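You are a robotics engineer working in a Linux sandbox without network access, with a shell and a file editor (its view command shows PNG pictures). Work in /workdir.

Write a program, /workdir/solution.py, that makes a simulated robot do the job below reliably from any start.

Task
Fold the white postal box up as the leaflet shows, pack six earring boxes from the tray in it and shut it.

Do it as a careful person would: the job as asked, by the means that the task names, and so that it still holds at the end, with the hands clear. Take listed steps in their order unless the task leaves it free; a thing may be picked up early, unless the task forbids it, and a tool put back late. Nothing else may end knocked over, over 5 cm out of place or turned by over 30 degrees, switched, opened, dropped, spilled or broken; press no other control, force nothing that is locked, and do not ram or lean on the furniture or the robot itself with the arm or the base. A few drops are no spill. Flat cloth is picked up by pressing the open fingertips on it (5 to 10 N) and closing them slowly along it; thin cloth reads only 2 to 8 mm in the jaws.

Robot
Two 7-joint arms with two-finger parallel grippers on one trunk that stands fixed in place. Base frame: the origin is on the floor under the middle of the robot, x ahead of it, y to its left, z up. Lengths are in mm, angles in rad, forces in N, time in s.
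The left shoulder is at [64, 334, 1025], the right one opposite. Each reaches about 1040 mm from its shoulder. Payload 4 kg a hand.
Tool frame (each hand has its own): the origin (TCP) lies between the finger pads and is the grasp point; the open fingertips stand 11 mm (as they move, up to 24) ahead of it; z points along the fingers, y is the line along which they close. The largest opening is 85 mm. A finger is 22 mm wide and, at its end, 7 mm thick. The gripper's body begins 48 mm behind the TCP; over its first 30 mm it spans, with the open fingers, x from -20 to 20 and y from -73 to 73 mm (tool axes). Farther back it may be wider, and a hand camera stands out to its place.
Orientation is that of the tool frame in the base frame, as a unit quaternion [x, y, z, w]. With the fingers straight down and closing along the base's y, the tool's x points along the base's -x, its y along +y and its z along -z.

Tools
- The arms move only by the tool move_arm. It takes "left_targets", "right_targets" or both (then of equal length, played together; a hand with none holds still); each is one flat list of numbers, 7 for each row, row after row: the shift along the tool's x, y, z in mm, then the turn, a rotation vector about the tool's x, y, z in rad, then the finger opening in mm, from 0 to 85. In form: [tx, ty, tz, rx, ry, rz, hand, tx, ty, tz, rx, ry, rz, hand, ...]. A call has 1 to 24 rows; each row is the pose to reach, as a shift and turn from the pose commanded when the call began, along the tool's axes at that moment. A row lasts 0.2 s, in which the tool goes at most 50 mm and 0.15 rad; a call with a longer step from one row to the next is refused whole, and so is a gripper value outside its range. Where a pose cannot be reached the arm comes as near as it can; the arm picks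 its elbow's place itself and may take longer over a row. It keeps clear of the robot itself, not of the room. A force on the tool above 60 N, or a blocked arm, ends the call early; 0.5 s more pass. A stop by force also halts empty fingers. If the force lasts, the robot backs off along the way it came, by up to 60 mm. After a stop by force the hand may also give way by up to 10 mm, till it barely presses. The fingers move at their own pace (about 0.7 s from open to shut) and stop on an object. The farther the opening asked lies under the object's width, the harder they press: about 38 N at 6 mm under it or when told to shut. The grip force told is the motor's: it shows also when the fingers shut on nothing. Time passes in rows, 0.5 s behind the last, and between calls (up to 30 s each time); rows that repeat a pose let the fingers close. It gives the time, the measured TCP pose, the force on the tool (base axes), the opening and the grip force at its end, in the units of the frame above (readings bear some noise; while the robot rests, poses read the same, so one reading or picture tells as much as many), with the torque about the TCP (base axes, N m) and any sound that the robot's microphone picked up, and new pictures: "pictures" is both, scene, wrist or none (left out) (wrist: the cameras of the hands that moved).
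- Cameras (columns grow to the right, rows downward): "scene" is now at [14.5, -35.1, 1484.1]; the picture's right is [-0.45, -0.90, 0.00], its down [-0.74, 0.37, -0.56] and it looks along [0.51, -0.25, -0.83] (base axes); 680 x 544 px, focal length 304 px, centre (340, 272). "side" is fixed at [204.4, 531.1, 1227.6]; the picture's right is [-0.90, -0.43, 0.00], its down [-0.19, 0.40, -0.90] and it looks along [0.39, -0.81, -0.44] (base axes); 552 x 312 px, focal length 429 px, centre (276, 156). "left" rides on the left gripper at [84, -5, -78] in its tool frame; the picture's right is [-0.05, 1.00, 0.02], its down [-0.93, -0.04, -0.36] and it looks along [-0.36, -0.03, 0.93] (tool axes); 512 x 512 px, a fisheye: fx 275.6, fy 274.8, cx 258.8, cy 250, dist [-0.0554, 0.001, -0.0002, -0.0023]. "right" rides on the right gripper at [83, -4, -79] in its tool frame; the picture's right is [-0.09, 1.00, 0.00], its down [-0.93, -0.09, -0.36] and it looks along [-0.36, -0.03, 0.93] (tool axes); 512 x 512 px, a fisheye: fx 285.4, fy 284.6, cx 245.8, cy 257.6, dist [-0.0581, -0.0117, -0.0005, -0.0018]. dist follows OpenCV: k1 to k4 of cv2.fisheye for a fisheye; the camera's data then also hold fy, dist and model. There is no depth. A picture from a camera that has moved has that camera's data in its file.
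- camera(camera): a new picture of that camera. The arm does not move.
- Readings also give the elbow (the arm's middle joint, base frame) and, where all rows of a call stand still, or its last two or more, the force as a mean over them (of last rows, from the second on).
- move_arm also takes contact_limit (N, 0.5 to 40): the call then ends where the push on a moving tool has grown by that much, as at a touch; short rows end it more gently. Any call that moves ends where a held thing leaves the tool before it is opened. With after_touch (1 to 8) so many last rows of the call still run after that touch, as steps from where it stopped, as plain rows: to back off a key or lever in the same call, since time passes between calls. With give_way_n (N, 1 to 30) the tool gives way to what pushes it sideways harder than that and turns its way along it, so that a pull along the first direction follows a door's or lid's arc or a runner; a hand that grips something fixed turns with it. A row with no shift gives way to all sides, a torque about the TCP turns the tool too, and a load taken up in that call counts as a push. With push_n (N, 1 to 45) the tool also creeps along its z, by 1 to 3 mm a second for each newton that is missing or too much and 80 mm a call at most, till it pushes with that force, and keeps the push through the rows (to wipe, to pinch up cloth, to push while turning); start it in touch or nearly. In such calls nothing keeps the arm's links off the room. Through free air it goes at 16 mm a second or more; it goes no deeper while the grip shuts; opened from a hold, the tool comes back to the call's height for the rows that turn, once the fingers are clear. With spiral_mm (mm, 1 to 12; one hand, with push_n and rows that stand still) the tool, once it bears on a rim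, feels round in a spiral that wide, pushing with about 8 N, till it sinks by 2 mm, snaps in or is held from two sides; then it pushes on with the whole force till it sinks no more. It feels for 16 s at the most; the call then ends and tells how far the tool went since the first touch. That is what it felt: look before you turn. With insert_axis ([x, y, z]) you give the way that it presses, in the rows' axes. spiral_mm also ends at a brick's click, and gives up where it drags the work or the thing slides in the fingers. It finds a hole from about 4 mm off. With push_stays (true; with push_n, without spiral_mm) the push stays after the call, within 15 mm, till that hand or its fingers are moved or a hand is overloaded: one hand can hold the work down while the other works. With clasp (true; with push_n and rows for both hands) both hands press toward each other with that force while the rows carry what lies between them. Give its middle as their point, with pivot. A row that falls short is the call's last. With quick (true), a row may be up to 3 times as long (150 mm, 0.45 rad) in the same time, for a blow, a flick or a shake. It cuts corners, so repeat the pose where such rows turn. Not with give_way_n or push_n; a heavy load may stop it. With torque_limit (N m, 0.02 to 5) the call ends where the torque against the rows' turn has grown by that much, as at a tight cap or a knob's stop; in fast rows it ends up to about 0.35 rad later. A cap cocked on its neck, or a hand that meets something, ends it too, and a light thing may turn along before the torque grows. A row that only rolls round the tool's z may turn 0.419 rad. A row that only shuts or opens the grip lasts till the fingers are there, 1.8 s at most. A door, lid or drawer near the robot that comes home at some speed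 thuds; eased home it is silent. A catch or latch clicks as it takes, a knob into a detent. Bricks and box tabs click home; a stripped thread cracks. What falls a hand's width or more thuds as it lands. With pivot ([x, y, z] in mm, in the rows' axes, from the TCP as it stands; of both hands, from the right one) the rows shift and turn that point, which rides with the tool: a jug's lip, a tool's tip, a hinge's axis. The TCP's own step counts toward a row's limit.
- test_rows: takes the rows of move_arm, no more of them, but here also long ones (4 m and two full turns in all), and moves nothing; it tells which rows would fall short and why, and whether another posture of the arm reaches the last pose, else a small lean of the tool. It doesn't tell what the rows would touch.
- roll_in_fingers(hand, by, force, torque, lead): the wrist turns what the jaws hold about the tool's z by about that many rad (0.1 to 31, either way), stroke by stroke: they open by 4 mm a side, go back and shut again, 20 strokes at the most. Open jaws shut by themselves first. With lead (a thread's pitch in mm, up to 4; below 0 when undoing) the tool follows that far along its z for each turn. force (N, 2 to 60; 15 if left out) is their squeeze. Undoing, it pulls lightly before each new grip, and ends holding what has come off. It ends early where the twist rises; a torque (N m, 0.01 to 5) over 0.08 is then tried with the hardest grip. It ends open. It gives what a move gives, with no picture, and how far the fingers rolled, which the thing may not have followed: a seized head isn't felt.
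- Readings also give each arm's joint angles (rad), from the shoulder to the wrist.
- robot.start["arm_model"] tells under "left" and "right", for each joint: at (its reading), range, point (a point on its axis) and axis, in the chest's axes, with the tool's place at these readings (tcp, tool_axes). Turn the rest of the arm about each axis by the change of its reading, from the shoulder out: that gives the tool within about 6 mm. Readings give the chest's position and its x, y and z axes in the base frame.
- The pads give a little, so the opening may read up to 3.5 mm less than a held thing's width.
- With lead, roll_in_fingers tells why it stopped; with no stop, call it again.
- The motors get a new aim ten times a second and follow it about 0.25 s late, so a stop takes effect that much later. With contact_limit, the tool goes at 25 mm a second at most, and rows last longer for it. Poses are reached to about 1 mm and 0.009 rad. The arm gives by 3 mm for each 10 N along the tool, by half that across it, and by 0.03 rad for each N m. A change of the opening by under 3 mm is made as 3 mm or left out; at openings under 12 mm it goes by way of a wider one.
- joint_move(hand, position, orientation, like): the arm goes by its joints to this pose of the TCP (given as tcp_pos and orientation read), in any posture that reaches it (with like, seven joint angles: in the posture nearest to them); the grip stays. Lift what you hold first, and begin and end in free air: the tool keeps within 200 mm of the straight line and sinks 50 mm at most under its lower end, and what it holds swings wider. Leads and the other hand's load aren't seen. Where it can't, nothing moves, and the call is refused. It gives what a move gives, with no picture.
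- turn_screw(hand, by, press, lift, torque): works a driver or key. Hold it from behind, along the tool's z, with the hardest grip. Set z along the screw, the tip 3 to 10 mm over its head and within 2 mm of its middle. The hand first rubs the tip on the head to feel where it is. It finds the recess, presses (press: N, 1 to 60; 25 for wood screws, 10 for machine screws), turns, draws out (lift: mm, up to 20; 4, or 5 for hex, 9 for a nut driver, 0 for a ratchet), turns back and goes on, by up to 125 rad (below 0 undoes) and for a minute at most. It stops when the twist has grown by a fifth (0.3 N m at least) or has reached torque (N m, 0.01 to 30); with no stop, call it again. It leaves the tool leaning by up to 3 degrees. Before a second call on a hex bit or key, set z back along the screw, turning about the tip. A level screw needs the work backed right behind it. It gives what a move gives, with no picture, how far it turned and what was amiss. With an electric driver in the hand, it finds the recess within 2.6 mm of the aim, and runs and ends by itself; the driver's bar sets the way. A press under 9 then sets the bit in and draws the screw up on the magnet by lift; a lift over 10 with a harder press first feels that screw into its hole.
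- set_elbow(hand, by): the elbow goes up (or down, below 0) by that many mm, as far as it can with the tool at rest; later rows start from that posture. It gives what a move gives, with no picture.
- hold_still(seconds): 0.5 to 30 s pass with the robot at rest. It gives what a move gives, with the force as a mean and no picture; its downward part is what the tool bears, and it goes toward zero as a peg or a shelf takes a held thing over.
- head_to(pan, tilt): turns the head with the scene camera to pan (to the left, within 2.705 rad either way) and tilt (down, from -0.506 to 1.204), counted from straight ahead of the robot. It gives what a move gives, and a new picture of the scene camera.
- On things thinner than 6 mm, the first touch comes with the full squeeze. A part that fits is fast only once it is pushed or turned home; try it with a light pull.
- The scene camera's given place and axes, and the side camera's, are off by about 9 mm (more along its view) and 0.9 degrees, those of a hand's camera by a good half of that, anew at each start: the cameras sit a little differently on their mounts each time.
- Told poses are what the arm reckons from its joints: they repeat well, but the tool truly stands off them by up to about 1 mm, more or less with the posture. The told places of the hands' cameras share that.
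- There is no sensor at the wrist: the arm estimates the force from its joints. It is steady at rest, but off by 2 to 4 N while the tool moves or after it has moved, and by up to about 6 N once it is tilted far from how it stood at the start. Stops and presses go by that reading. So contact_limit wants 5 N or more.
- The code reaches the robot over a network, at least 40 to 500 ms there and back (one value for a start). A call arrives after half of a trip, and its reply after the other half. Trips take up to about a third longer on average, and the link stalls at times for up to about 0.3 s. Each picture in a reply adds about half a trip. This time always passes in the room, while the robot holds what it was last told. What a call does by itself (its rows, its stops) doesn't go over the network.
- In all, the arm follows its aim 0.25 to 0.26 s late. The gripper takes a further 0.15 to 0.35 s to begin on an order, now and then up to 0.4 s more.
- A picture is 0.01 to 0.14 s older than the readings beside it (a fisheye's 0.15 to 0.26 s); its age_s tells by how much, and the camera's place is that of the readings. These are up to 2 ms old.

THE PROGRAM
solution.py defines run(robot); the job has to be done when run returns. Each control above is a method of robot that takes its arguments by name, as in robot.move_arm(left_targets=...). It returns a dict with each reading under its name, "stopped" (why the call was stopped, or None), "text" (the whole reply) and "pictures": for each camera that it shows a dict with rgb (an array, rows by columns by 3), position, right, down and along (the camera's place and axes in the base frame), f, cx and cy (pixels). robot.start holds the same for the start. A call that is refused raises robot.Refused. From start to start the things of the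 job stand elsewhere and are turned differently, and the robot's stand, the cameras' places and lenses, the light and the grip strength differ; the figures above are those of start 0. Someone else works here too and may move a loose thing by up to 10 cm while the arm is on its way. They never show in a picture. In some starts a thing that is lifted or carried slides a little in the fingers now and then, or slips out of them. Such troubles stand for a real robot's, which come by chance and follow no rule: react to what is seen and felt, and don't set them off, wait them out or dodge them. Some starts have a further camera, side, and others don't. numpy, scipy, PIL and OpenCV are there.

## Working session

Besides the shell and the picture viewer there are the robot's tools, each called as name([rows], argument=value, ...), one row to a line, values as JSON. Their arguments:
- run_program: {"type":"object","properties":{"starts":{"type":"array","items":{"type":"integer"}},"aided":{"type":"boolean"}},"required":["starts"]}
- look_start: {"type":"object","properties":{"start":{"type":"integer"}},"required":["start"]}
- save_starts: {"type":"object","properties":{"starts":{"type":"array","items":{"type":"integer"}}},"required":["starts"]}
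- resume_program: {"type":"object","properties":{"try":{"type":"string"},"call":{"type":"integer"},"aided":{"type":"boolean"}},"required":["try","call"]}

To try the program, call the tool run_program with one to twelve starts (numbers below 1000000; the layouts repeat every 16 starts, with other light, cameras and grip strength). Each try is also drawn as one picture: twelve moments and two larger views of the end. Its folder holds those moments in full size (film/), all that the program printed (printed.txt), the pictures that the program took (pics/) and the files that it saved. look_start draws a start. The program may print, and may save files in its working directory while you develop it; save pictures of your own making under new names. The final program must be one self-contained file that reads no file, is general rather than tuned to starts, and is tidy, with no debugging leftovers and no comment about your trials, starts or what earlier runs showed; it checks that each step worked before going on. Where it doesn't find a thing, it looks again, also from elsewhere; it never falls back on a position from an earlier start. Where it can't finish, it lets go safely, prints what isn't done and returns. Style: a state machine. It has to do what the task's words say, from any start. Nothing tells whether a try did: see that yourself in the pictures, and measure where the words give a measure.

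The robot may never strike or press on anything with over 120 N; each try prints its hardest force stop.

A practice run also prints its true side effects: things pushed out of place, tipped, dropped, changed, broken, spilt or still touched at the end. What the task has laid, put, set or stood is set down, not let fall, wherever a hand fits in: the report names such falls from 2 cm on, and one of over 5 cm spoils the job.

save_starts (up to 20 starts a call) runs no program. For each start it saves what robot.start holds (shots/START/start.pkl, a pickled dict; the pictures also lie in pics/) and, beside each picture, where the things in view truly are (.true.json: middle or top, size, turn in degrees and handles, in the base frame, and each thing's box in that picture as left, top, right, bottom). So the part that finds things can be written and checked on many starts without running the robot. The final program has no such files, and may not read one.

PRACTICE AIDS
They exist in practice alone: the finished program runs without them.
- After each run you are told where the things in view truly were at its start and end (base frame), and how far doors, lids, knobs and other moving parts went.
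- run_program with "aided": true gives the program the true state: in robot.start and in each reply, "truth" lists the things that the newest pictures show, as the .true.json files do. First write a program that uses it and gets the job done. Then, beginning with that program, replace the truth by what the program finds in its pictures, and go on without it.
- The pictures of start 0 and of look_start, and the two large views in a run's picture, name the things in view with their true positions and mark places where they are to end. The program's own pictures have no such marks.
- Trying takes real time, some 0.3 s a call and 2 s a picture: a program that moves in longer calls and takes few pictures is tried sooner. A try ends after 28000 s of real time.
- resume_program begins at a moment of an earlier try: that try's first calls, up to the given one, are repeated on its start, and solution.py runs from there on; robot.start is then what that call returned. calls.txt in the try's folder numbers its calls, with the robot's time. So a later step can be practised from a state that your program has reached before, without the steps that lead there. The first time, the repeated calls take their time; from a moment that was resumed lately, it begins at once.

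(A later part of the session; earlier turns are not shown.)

run_program(starts=[8,9,10,11,12,13,14,15], aided=true)

```text
start 8: the program ran to its end; ended at 64 s after 27 calls; force stops 0; side effects: none; picture: runs/042_start8/film.png
truly, at the start (base frame, mm): white postal box middle [513.0, -67.0, 735.0], turned -105.0 degrees; earring box middle [539.0, -295.0, 746.0], turned -64.0 degrees; white postal box inside top [515.0, -67.0, 737.0], turned -105.0 degrees; earring box middle [672.0, -381.0, 746.0], turned -88.0 degrees; earring box middle [608.0, -366.0, 746.0], turned 10.0 degrees; earring box middle [599.0, -297.0, 746.0], turned 29.0 degrees; earring box middle [692.0, -311.0, 746.0], turned -168.0 degrees; earring box middle [540.0, -363.0, 746.0], turned 76.0 degrees; white postal box left front ear middle [456.0, 62.0, 735.0], turned to 0.0 degrees (shut 90.0, open 0.0); white postal box left side middle [541.0, 40.0, 735.0], turned to 0.0 degrees (shut 90.0, open 0.0); white postal box front wall middle [428.0, -45.0, 735.0], turned to -0.0 degrees (shut 90.0, open 0.0); white postal box wall top middle [407.0, -39.0, 735.0], turned to -0.0 degrees (shut 90.0, open 0.0); white postal box inner wall middle [387.0, -34.0, 735.0], turned to 0.0 degrees (shut 90.0, open 0.0); white postal box left back ear middle [625.0, 17.0, 735.0], turned to 0.0 degrees (shut 90.0, open 0.0); white postal box back wall middle [598.0, -89.0, 735.0], turned to -0.0 degrees (shut 90.0, open 0.0); white postal box right front ear middle [400.0, -151.0, 735.0], turned to 0.0 degrees (shut 90.0, open 0.0)
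truly, at the end (base frame, mm): white postal box middle [513.0, -67.0, 735.0], turned -105.0 degrees; earring box middle [539.0, -295.0, 746.0], turned -64.0 degrees; white postal box inside top [515.0, -67.0, 737.0], turned -105.0 degrees; earring box middle [672.0, -381.0, 746.0], turned -88.0 degrees; earring box middle [608.0, -366.0, 746.0], turned 10.0 degrees; earring box middle [599.0, -297.0, 746.0], turned 29.0 degrees; earring box middle [692.0, -311.0, 746.0], turned -168.0 degrees; earring box middle [540.0, -363.0, 746.0], turned 76.0 degrees; grooved roller middle [442.0, 354.0, 762.0], turned -95.0 degrees; plain roller middle [513.0, 356.0, 762.0], turned -95.0 degrees; pressure screw middle [591.0, 344.0, 763.0], turned -95.0 degrees; bridge nut middle [427.0, 538.0, 741.0], turned -95.0 degrees; hand wheel middle [620.0, 252.0, 791.0], turned 85.0 degrees; pressure screw middle [652.0, 338.0, 763.0], turned -95.0 degrees; bridge plate middle [505.0, 563.0, 740.0], turned -95.0 degrees; tray middle [604.0, -342.0, 739.0], turned -100.0 degrees
truly, parts that move: white postal box left front ear turns from 90 (shut) to 0 (open) degrees: 0 at the start, 0 to 0 on the way, -0 at the end; white postal box left side turns from 90 (shut) to 0 (open) degrees: 0 at the start, 0 to 0 on the way, 0 at the end; white postal box front wall turns from 90 (shut) to 0 (open) degrees: -0 at the start, -0 to -0 on the way, -0 at the end; white postal box wall top turns from 90 (shut) to 0 (open) degrees: -0 at the start, -0 to -0 on the way, -0 at the end; white postal box inner wall turns from 90 (shut) to 0 (open) degrees: 0 at the start, 0 to 0 on the way, 0 at the end; white postal box left back ear turns from 90 (shut) to 0 (open) degrees: 0 at the start, 0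 to 0 on the way, 0 at the end; white postal box back wall turns from 90 (shut) to 0 (open) degrees: -0 at the start, -0 to -0 on the way, 0 at the end; white postal box right front ear turns from 90 (shut) to 0 (open) degrees: 0 at the start, 0 to 0 on the way, -0 at the end

start 9: the program ran to its end; ended at 65 s after 27 calls; force stops 0; side effects: none; picture: runs/042_start9/film.png
truly, at the start (base frame, mm): white postal box middle [399.0, -124.0, 739.0], turned -85.0 degrees; earring box middle [609.0, -399.0, 749.0], turned -91.0 degrees; white postal box inside top [401.0, -124.0, 740.0], turned -85.0 degrees; earring box middle [536.0, -335.0, 749.0], turned -132.0 degrees; earring box middle [605.0, -335.0, 749.0], turned 27.0 degrees; earring box middle [534.0, -401.0, 749.0], turned -85.0 degrees; earring box middle [456.0, -336.0, 749.0], turned -53.0 degrees; earring box middle [473.0, -401.0, 749.0], turned -110.0 degrees; white postal box left side middle [390.0, -14.0, 739.0], turned to 0.0 degrees (shut 90.0, open 0.0); white postal box left front ear middle [302.0, -22.0, 739.0], turned to 0.0 degrees (shut 90.0, open 0.0); white postal box left back ear middle [477.0, -8.0, 739.0], turned to 0.0 degrees (shut 90.0, open 0.0); tray middle [540.0, -371.0, 743.0], turned 97.0 degrees; white postal box front wall middle [312.0, -132.0, 739.0], turned to -0.0 degrees (shut 90.0, open 0.0); white postal box wall top middle [290.0, -134.0, 739.0], turned to -0.0 degrees (shut 90.0, open 0.0); white postal box back wall middle [487.0, -117.0, 739.0], turned to -0.0 degrees (shut 90.0, open 0.0); white postal box inner wall middle [269.0, -135.0, 739.0], turned to -0.0 degrees (shut 90.0, open 0.0)
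truly, at the end (base frame, mm): white postal box middle [399.0, -124.0, 739.0], turned -85.0 degrees; earring box middle [609.0, -399.0, 749.0], turned -91.0 degrees; white postal box inside top [401.0, -124.0, 740.0], turned -85.0 degrees; earring box middle [536.0, -335.0, 749.0], turned -132.0 degrees; earring box middle [605.0, -335.0, 749.0], turned 27.0 degrees; earring box middle [534.0, -401.0, 749.0], turned -85.0 degrees; earring box middle [456.0, -336.0, 749.0], turned -53.0 degrees; earring box middle [473.0, -401.0, 749.0], turned -110.0 degrees; pressure screw middle [478.0, 324.0, 766.0], turned -85.0 degrees; plain roller middle [399.0, 322.0, 765.0], turned -85.0 degrees; pressure screw middle [540.0, 330.0, 766.0], turned -85.0 degrees; grooved roller middle [330.0, 307.0, 765.0], turned -85.0 degrees; hand wheel middle [524.0, 240.0, 794.0], turned 95.0 degrees; tray middle [540.0, -371.0, 743.0], turned 97.0 degrees; bridge plate middle [353.0, 524.0, 743.0], turned -85.0 degrees; white postal box right side middle [408.0, -234.0, 739.0], turned to 0.0 degrees (shut 90.0, open 0.0)
truly, parts that move: white postal box left side turns from 90 (shut) to 0 (open) degrees: 0 at the start, 0 to 0 on the way, 0 at the end; white postal box left front ear turns from 90 (shut) to 0 (open) degrees: 0 at the start, 0 to 0 on the way, -0 at the end; white postal box left back ear turns from 90 (shut) to 0 (open) degrees: 0 at the start, 0 to 0 on the way, 0 at the end; white postal box front wall turns from 90 (shut) to 0 (open) degrees: -0 at the start, -0 to -0 on the way, -0 at the end; white postal box wall top turns from 90 (shut) to 0 (open) degrees: -0 at the start, -0 to -0 on the way, -0 at the end; white postal box back wall turns from 90 (shut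) to 0 (open) degrees: -0 at the start, -0 to -0 on the way, 0 at the end; white postal box inner wall turns from 90 (shut) to 0 (open) degrees: -0 at the start, -0 to -0 on the way, -0 at the end; white postal box right side turns from 90 (shut) to 0 (open) degrees: 0 at the start, 0 to 0 on the way, 0 at the end

start 10: the program ran to its end; ended at 68 s after 27 calls; force stops 0; side effects: none; picture: runs/042_start10/film.png
truly, at the start (base frame, mm): white postal box middle [464.0, -1.0, 736.0], turned -97.0 degrees; earring box middle [616.0, -268.0, 746.0], turned 30.0 degrees; white postal box inside top [465.0, -1.0, 737.0], turned -97.0 degrees; earring box middle [453.0, -209.0, 746.0], turned -98.0 degrees; earring box middle [524.0, -275.0, 746.0], turned -109.0 degrees; earring box middle [456.0, -270.0, 746.0], turned 163.0 degrees; earring box middle [545.0, -211.0, 746.0], turned 162.0 degrees; earring box middle [621.0, -201.0, 746.0], turned 23.0 degrees; white postal box front wall middle [376.0, 10.0, 736.0], turned to -0.0 degrees (shut 90.0, open 0.0); white postal box wall top middle [355.0, 12.0, 736.0], turned to -0.0 degrees (shut 90.0, open 0.0); white postal box inner wall middle [333.0, 15.0, 736.0], turned to 0.0 degrees (shut 90.0, open 0.0); white postal box left front ear middle [389.0, 119.0, 736.0], turned to 0.0 degrees (shut 90.0, open 0.0); white postal box right front ear middle [362.0, -99.0, 736.0], turned to 0.0 degrees (shut 90.0, open 0.0); white postal box left side middle [477.0, 108.0, 736.0], turned to 0.0 degrees (shut 90.0, open 0.0); white postal box right side middle [450.0, -111.0, 736.0], turned to 0.0 degrees (shut 90.0, open 0.0); white postal box back wall middle [551.0, -12.0, 736.0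], turned to -0.0 degrees (shut 90.0, open 0.0)
truly, at the end (base frame, mm): white postal box middle [464.0, -1.0, 736.0], turned -97.0 degrees; earring box middle [616.0, -268.0, 746.0], turned 30.0 degrees; white postal box inside top [465.0, -1.0, 737.0], turned -97.0 degrees; earring box middle [453.0, -209.0, 746.0], turned -98.0 degrees; earring box middle [524.0, -275.0, 746.0], turned -109.0 degrees; earring box middle [456.0, -270.0, 746.0], turned 163.0 degrees; earring box middle [545.0, -211.0, 746.0], turned 162.0 degrees; earring box middle [621.0, -201.0, 746.0], turned 23.0 degrees; hand wheel middle [545.0, 345.0, 792.0], turned 93.0 degrees; plain roller middle [424.0, 432.0, 762.0], turned -87.0 degrees; pressure screw middle [503.0, 431.0, 763.0], turned -87.0 degrees; grooved roller middle [354.0, 419.0, 762.0], turned -87.0 degrees; pressure screw middle [565.0, 434.0, 763.0], turned -87.0 degrees; tray middle [539.0, -234.0, 740.0], turned -92.0 degrees; bridge nut middle [312.0, 600.0, 741.0], turned -87.0 degrees; bridge plate middle [386.0, 635.0, 740.0], turned -87.0 degrees
truly, parts that move: white postal box front wall turns from 90 (shut) to 0 (open) degrees: -0 at the start, -0 to -0 on the way, -0 at the end; white postal box wall top turns from 90 (shut) to 0 (open) degrees: -0 at the start, -0 to -0 on the way, -0 at the end; white postal box inner wall turns from 90 (shut) to 0 (open) degrees: 0 at the start, 0 to 0 on the way, 0 at the end; white postal box left front ear turns from 90 (shut) to 0 (open) degrees: 0 at the start, 0 to 0 on the way, -0 at the end; white postal box right front ear turns from 90 (shut) to 0 (open) degrees: 0 at the start, 0 to 0 on the way, -0 at the end; white postal box left side turns from 90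 (shut) to 0 (open) degrees: 0 at the start, 0 to 0 on the way, 0 at the end; white postal box right side turns from 90 (shut) to 0 (open) degrees: 0 at the start, 0 to 0 on the way, 0 at the end; white postal box back wall turns from 90 (shut) to 0 (open) degrees: -0 at the start, -0 to -0 on the way, 0 at the end

start 11: the program ran to its end; ended at 67 s after 27 calls; force stops 0; side effects: none; picture: runs/042_start11/film.png
truly, at the start (base frame, mm): white postal box middle [438.0, -64.0, 737.0], turned -100.0 degrees; earring box middle [524.0, -306.0, 747.0], turned 114.0 degrees; white postal box inside top [440.0, -64.0, 738.0], turned -100.0 degrees; earring box middle [584.0, -312.0, 747.0], turned 103.0 degrees; earring box middle [441.0, -307.0, 747.0], turned -178.0 degrees; earring box middle [519.0, -384.0, 747.0], turned 54.0 degrees; earring box middle [454.0, -374.0, 747.0], turned -73.0 degrees; earring box middle [591.0, -388.0, 747.0], turned -140.0 degrees; white postal box front wall middle [351.0, -48.0, 737.0], turned to -0.0 degrees (shut 90.0, open 0.0); white postal box wall top middle [330.0, -45.0, 737.0], turned to -0.0 degrees (shut 90.0, open 0.0); white postal box inner wall middle [309.0, -41.0, 737.0], turned to 0.0 degrees (shut 90.0, open 0.0); white postal box left front ear middle [370.0, 60.0, 737.0], turned to 0.0 degrees (shut 90.0, open 0.0); white postal box left side middle [457.0, 44.0, 737.0], turned to 0.0 degrees (shut 90.0, open 0.0); white postal box right front ear middle [331.0, -156.0, 737.0], turned to 0.0 degrees (shut 90.0, open 0.0); white postal box right side middle [418.0, -172.0, 737.0], turned to 0.0 degrees (shut 90.0, open 0.0); white postal box back wall middle [524.0, -79.0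, 737.0], turned to -0.0 degrees (shut 90.0, open 0.0)
truly, at the end (base frame, mm): white postal box middle [438.0, -64.0, 737.0], turned -100.0 degrees; earring box middle [524.0, -306.0, 747.0], turned 114.0 degrees; white postal box inside top [440.0, -64.0, 739.0], turned -100.0 degrees; earring box middle [584.0, -312.0, 747.0], turned 103.0 degrees; earring box middle [441.0, -307.0, 747.0], turned -178.0 degrees; earring box middle [519.0, -384.0, 747.0], turned 54.0 degrees; earring box middle [454.0, -374.0, 747.0], turned -73.0 degrees; earring box middle [591.0, -388.0, 747.0], turned -140.0 degrees; pressure screw middle [470.0, 335.0, 764.0], turned -85.0 degrees; plain roller middle [390.0, 334.0, 763.0], turned -85.0 degrees; hand wheel middle [514.0, 250.0, 793.0], turned 95.0 degrees; pressure screw middle [531.0, 340.0, 764.0], turned -85.0 degrees; grooved roller middle [321.0, 320.0, 763.0], turned -85.0 degrees; tray middle [521.0, -348.0, 741.0], turned -93.0 degrees; bridge plate middle [347.0, 536.0, 741.0], turned -85.0 degrees; bridge nut middle [274.0, 498.0, 742.0], turned -85.0 degrees
truly, parts that move: white postal box front wall turns from 90 (shut) to 0 (open) degrees: -0 at the start, -0 to -0 on the way, -0 at the end; white postal box wall top turns from 90 (shut) to 0 (open) degrees: -0 at the start, -0 to -0 on the way, -0 at the end; white postal box inner wall turns from 90 (shut) to 0 (open) degrees: 0 at the start, 0 to 0 on the way, 0 at the end; white postal box left front ear turns from 90 (shut) to 0 (open) degrees: 0 at the start, 0 to 0 on the way, 0 at the end; white postal box left side turns from 90 (shut) to 0 (open) degrees: 0 at the start, 0 to 0 on the way, 0 at the end; white postal box right front ear turns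 from 90 (shut) to 0 (open) degrees: 0 at the start, 0 to 0 on the way, -0 at the end; white postal box right side turns from 90 (shut) to 0 (open) degrees: 0 at the start, 0 to 0 on the way, 0 at the end; white postal box back wall turns from 90 (shut) to 0 (open) degrees: -0 at the start, -0 to -0 on the way, 0 at the end

start 12: the program ran to its end; ended at 67 s after 27 calls; force stops 0; side effects: none; picture: runs/042_start12/film.png
truly, at the start (base frame, mm): white postal box middle [526.0, -14.0, 751.0], turned 19.0 degrees; earring box middle [522.0, -250.0, 762.0], turned -159.0 degrees; white postal box inside top [526.0, -12.0, 753.0], turned 19.0 degrees; earring box middle [611.0, -219.0, 762.0], turned 90.0 degrees; earring box middle [601.0, -306.0, 762.0], turned -92.0 degrees; earring box middle [543.0, -316.0, 762.0], turned -19.0 degrees; earring box middle [460.0, -258.0, 762.0], turned -140.0 degrees; earring box middle [471.0, -337.0, 762.0], turned 160.0 degrees; tray middle [537.0, -281.0, 755.0], turned -80.0 degrees; white postal box back wall middle [498.0, 69.0, 751.0], turned to -0.0 degrees (shut 90.0, open 0.0); white postal box right side middle [631.0, 21.0, 751.0], turned to 0.0 degrees (shut 90.0, open 0.0); white postal box right back ear middle [603.0, 103.0, 751.0], turned to 0.0 degrees (shut 90.0, open 0.0); white postal box front wall middle [554.0, -97.0, 751.0], turned to -0.0 degrees (shut 90.0, open 0.0); white postal box left side middle [422.0, -49.0, 751.0], turned to 0.0 degrees (shut 90.0, open 0.0); white postal box wall top middle [561.0, -118.0, 751.0], turned to -0.0 degrees (shut 90.0, open 0.0); white postal box right front ear middle [658.0, -63.0, 751.0], turned to 0.0 degrees (shut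 90.0, open 0.0)
truly, at the end (base frame, mm): white postal box middle [526.0, -14.0, 751.0], turned 19.0 degrees; earring box middle [522.0, -250.0, 762.0], turned -159.0 degrees; white postal box inside top [526.0, -12.0, 753.0], turned 19.0 degrees; earring box middle [611.0, -219.0, 762.0], turned 90.0 degrees; earring box middle [601.0, -306.0, 762.0], turned -92.0 degrees; earring box middle [543.0, -316.0, 762.0], turned -19.0 degrees; earring box middle [460.0, -258.0, 762.0], turned -140.0 degrees; earring box middle [471.0, -337.0, 762.0], turned 160.0 degrees; grooved roller middle [390.0, 392.0, 778.0], turned -86.0 degrees; plain roller middle [459.0, 406.0, 778.0], turned -86.0 degrees; pressure screw middle [539.0, 407.0, 778.0], turned -86.0 degrees; hand wheel middle [583.0, 321.0, 807.0], turned 94.0 degrees; pressure screw middle [600.0, 411.0, 778.0], turned -86.0 degrees; tray middle [537.0, -281.0, 755.0], turned -80.0 degrees; white postal box lid flap middle [447.0, 221.0, 751.0], turned to -0.0 degrees (shut 90.0, open 0.0); bridge nut middle [345.0, 572.0, 757.0], turned -86.0 degrees
truly, parts that move: white postal box back wall turns from 90 (shut) to 0 (open) degrees: -0 at the start, -0 to -0 on the way, 0 at the end; white postal box right side turns from 90 (shut) to 0 (open) degrees: 0 at the start, 0 to 0 on the way, 0 at the end; white postal box right back ear turns from 90 (shut) to 0 (open) degrees: 0 at the start, 0 to 0 on the way, 0 at the end; white postal box front wall turns from 90 (shut) to 0 (open) degrees: -0 at the start, -0 to -0 on the way, -0 at the end; white postal box left side turns from 90 (shut) to 0 (open) degrees: 0 at the start, 0 to 0 on the way, 0 at the end; white postal box wall top turns from 90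 (shut) to 0 (open) degrees: -0 at the start, -0 to -0 on the way, -0 at the end; white postal box right front ear turns from 90 (shut) to 0 (open) degrees: 0 at the start, 0 to 0 on the way, -0 at the end; white postal box lid flap turns from 90 (shut) to 0 (open) degrees: 0 at the start, 0 to 0 on the way, -0 at the end

start 13: the program ran to its end; ended at 64 s after 27 calls; force stops 0; side effects: none; picture: runs/042_start13/film.png
truly, at the start (base frame, mm): white postal box middle [483.0, -16.0, 747.0], turned -7.0 degrees; earring box middle [680.0, -316.0, 757.0], turned -23.0 degrees; white postal box inside top [483.0, -14.0, 748.0], turned -7.0 degrees; earring box middle [532.0, -260.0, 757.0], turned -170.0 degrees; earring box middle [638.0, -377.0, 757.0], turned 102.0 degrees; earring box middle [525.0, -316.0, 757.0], turned -83.0 degrees; earring box middle [619.0, -286.0, 757.0], turned 42.0 degrees; earring box middle [572.0, -352.0, 757.0], turned -32.0 degrees; white postal box left side middle [374.0, -2.0, 747.0], turned to 0.0 degrees (shut 90.0, open 0.0); white postal box left back ear middle [385.0, 84.0, 747.0], turned to 0.0 degrees (shut 90.0, open 0.0); white postal box left front ear middle [363.0, -90.0, 747.0], turned to 0.0 degrees (shut 90.0, open 0.0); white postal box back wall middle [494.0, 71.0, 747.0], turned to -0.0 degrees (shut 90.0, open 0.0); white postal box left lid wing middle [405.0, 168.0, 747.0], turned to 0.0 degrees (shut 90.0, open 0.0); white postal box front wall middle [472.0, -103.0, 747.0], turned to -0.0 degrees (shut 90.0, open 0.0); white postal box lid middle [505.0, 153.0, 747.0], turned to -0.0 degrees (shut 90.0, open 0.0); white postal box wall top middle [469.0, -125.0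, 747.0], turned to -0.0 degrees (shut 90.0, open 0.0)
truly, at the end (base frame, mm): white postal box middle [483.0, -16.0, 747.0], turned -7.0 degrees; earring box middle [680.0, -316.0, 757.0], turned -23.0 degrees; white postal box inside top [483.0, -14.0, 748.0], turned -7.0 degrees; earring box middle [532.0, -260.0, 757.0], turned -170.0 degrees; earring box middle [638.0, -377.0, 757.0], turned 102.0 degrees; earring box middle [525.0, -316.0, 757.0], turned -83.0 degrees; earring box middle [619.0, -286.0, 757.0], turned 42.0 degrees; earring box middle [572.0, -352.0, 757.0], turned -32.0 degrees; grooved roller middle [429.0, 359.0, 773.0], turned -96.0 degrees; plain roller middle [500.0, 360.0, 773.0], turned -96.0 degrees; pressure screw middle [578.0, 347.0, 774.0], turned -96.0 degrees; hand wheel middle [607.0, 256.0, 803.0], turned 84.0 degrees; bridge nut middle [415.0, 543.0, 752.0], turned -96.0 degrees; pressure screw middle [640.0, 341.0, 774.0], turned -96.0 degrees; white postal box lid flap middle [515.0, 230.0, 747.0], turned to -0.0 degrees (shut 90.0, open 0.0); bridge plate middle [494.0, 567.0, 751.0], turned -96.0 degrees
truly, parts that move: white postal box left side turns from 90 (shut) to 0 (open) degrees: 0 at the start, 0 to 0 on the way, 0 at the end; white postal box left back ear turns from 90 (shut) to 0 (open) degrees: 0 at the start, 0 to 0 on the way, 0 at the end; white postal box left front ear turns from 90 (shut) to 0 (open) degrees: 0 at the start, 0 to 0 on the way, -0 at the end; white postal box back wall turns from 90 (shut) to 0 (open) degrees: -0 at the start, -0 to -0 on the way, 0 at the end; white postal box left lid wing turns from 90 (shut) to 0 (open) degrees: 0 at the start, 0 to 0 on the way, 0 at the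 end; white postal box front wall turns from 90 (shut) to 0 (open) degrees: -0 at the start, -0 to -0 on the way, -0 at the end; white postal box lid turns from 90 (shut) to 0 (open) degrees: -0 at the start, -0 to -0 on the way, -0 at the end; white postal box wall top turns from 90 (shut) to 0 (open) degrees: -0 at the start, -0 to -0 on the way, -0 at the end

start 14: the program ran to its end; ended at 64 s after 27 calls; force stops 0; side effects: none; picture: runs/042_start14/film.png
truly, at the start (base frame, mm): white postal box middle [431.0, 70.0, 749.0], turned -57.0 degrees; earring box middle [553.0, -133.0, 759.0], turned -147.0 degrees; white postal box inside top [432.0, 71.0, 750.0], turned -57.0 degrees; earring box middle [458.0, -270.0, 759.0], turned 30.0 degrees; earring box middle [585.0, -209.0, 759.0], turned 160.0 degrees; earring box middle [518.0, -235.0, 759.0], turned -124.0 degrees; earring box middle [494.0, -180.0, 759.0], turned -149.0 degrees; earring box middle [435.0, -201.0, 759.0], turned 177.0 degrees; white postal box back wall middle [505.0, 117.0, 749.0], turned to -0.0 degrees (shut 90.0, open 0.0); white postal box left side middle [371.0, 162.0, 749.0], turned to 0.0 degrees (shut 90.0, open 0.0); white postal box left back ear middle [445.0, 209.0, 749.0], turned to 0.0 degrees (shut 90.0, open 0.0); white postal box front wall middle [357.0, 22.0, 749.0], turned to -0.0 degrees (shut 90.0, open 0.0); white postal box right side middle [490.0, -23.0, 749.0], turned to 0.0 degrees (shut 90.0, open 0.0); white postal box right back ear middle [563.0, 24.0, 749.0], turned to 0.0 degrees (shut 90.0, open 0.0); white postal box lid middle [574.0, 162.0, 749.0], turned to -0.0 degrees (shut 90.0, open 0.0); white postal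 box wall top middle [339.0, 11.0, 749.0], turned to -0.0 degrees (shut 90.0, open 0.0)
truly, at the end (base frame, mm): white postal box middle [431.0, 70.0, 749.0], turned -57.0 degrees; earring box middle [553.0, -133.0, 759.0], turned -147.0 degrees; white postal box inside top [432.0, 71.0, 750.0], turned -57.0 degrees; earring box middle [458.0, -270.0, 759.0], turned 30.0 degrees; earring box middle [585.0, -209.0, 759.0], turned 160.0 degrees; earring box middle [518.0, -235.0, 759.0], turned -124.0 degrees; earring box middle [494.0, -180.0, 759.0], turned -149.0 degrees; earring box middle [435.0, -201.0, 759.0], turned 177.0 degrees; hand wheel middle [480.0, 372.0, 805.0], turned 97.0 degrees; pressure screw middle [432.0, 456.0, 776.0], turned -83.0 degrees; pressure screw middle [493.0, 463.0, 776.0], turned -83.0 degrees; plain roller middle [353.0, 451.0, 775.0], turned -83.0 degrees; grooved roller middle [284.0, 434.0, 775.0], turned -83.0 degrees; white postal box left lid wing middle [522.0, 248.0, 749.0], turned to 0.0 degrees (shut 90.0, open 0.0); white postal box left back ear middle [445.0, 209.0, 749.0], turned to 0.0 degrees (shut 90.0, open 0.0); tray middle [505.0, -201.0, 753.0], turned 111.0 degrees
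truly, parts that move: white postal box back wall turns from 90 (shut) to 0 (open) degrees: -0 at the start, -0 to -0 on the way, 0 at the end; white postal box left side turns from 90 (shut) to 0 (open) degrees: 0 at the start, 0 to 0 on the way, 0 at the end; white postal box left back ear turns from 90 (shut) to 0 (open) degrees: 0 at the start, 0 to 0 on the way, 0 at the end; white postal box front wall turns from 90 (shut) to 0 (open) degrees: -0 at the start, -0 to -0 on the way, -0 at the end; white postal box right side turns from 90 (shut) to 0 (open) degrees: 0 at the start, 0 to 0 on the way, 0 at the end; white postal box right back ear turns from 90 (shut) to 0 (open) degrees: 0 at the start, 0 to 0 on the way, 0 at the end; white postal box lid turns from 90 (shut) to 0 (open) degrees: -0 at the start, -0 to -0 on the way, -0 at the end; white postal box wall top turns from 90 (shut) to 0 (open) degrees: -0 at the start, -0 to -0 on the way, -0 at the end

start 15: the program ran to its end; ended at 72 s after 27 calls; force stops 0; side effects: none; picture: runs/042_start15/film.png
truly, at the start (base frame, mm): white postal box middle [435.0, 22.0, 749.0], turned -40.0 degrees; earring box middle [477.0, -218.0, 760.0], turned 115.0 degrees; white postal box inside top [436.0, 23.0, 751.0], turned -40.0 degrees; earring box middle [611.0, -289.0, 760.0], turned 38.0 degrees; earring box middle [532.0, -298.0, 760.0], turned 164.0 degrees; earring box middle [467.0, -283.0, 760.0], turned -119.0 degrees; earring box middle [546.0, -224.0, 760.0], turned -74.0 degrees; earring box middle [608.0, -222.0, 760.0], turned -31.0 degrees; white postal box front wall middle [379.0, -46.0, 749.0], turned to -0.0 degrees (shut 90.0, open 0.0); white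 postal box wall top middle [365.0, -62.0, 749.0], turned to -0.0 degrees (shut 90.0, open 0.0); white postal box inner wall middle [351.0, -79.0, 749.0], turned to 0.0 degrees (shut 90.0, open 0.0); white postal box left front ear middle [294.0, 24.0, 749.0], turned to 0.0 degrees (shut 90.0, open 0.0); white postal box left side middle [350.0, 92.0, 749.0], turned to 0.0 degrees (shut 90.0, open 0.0); white postal box back wall middle [491.0, 90.0, 749.0], turned to -0.0 degrees (shut 90.0, open 0.0); white postal box right front ear middle [463.0, -116.0, 749.0], turned to 0.0 degrees (shut 90.0, open 0.0); white postal box right side middle [520.0, -48.0, 749.0], turned to 0.0 degrees (shut 90.0, open 0.0)
truly, at the end (base frame, mm): white postal box middle [435.0, 22.0, 750.0], turned -40.0 degrees; earring box middle [477.0, -218.0, 760.0], turned 115.0 degrees; white postal box inside top [436.0, 23.0, 751.0], turned -40.0 degrees; earring box middle [611.0, -289.0, 760.0], turned 38.0 degrees; earring box middle [532.0, -298.0, 760.0], turned 164.0 degrees; earring box middle [467.0, -283.0, 760.0], turned -119.0 degrees; earring box middle [546.0, -224.0, 760.0], turned -74.0 degrees; earring box middle [608.0, -222.0, 760.0], turned -31.0 degrees; plain roller middle [428.0, 380.0, 776.0], turned -91.0 degrees; pressure screw middle [507.0, 373.0, 777.0], turned -91.0 degrees; grooved roller middle [358.0, 372.0, 776.0], turned -91.0 degrees; hand wheel middle [544.0, 284.0, 805.0], turned 89.0 degrees; pressure screw middle [569.0, 372.0, 777.0], turned -91.0 degrees; white postal box left lid wing middle [468.0, 219.0, 750.0], turned to 0.0 degrees (shut 90.0, open 0.0); bridge nut middle [328.0, 554.0, 755.0], turned -91.0 degrees; tray middle [541.0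, -250.0, 753.0], turned -93.0 degrees
truly, parts that move: white postal box front wall turns from 90 (shut) to 0 (open) degrees: -0 at the start, -0 to -0 on the way, -0 at the end; white postal box wall top turns from 90 (shut) to 0 (open) degrees: -0 at the start, -0 to -0 on the way, -0 at the end; white postal box inner wall turns from 90 (shut) to 0 (open) degrees: 0 at the start, 0 to 0 on the way, -0 at the end; white postal box left front ear turns from 90 (shut) to 0 (open) degrees: 0 at the start, 0 to 0 on the way, 0 at the end; white postal box left side turns from 90 (shut) to 0 (open) degrees: 0 at the start, 0 to 0 on the way, 0 at the end; white postal box back wall turns from 90 (shut) to 0 (open) degrees: -0 at the start, -0 to -0 on the way, 0 at the end; white postal box right front ear turns from 90 (shut) to 0 (open) degrees: 0 at the start, 0 to 0 on the way, -0 at the end; white postal box right side turns from 90 (shut) to 0 (open) degrees: 0 at the start, 0 to 0 on the way, 0 at the end
```

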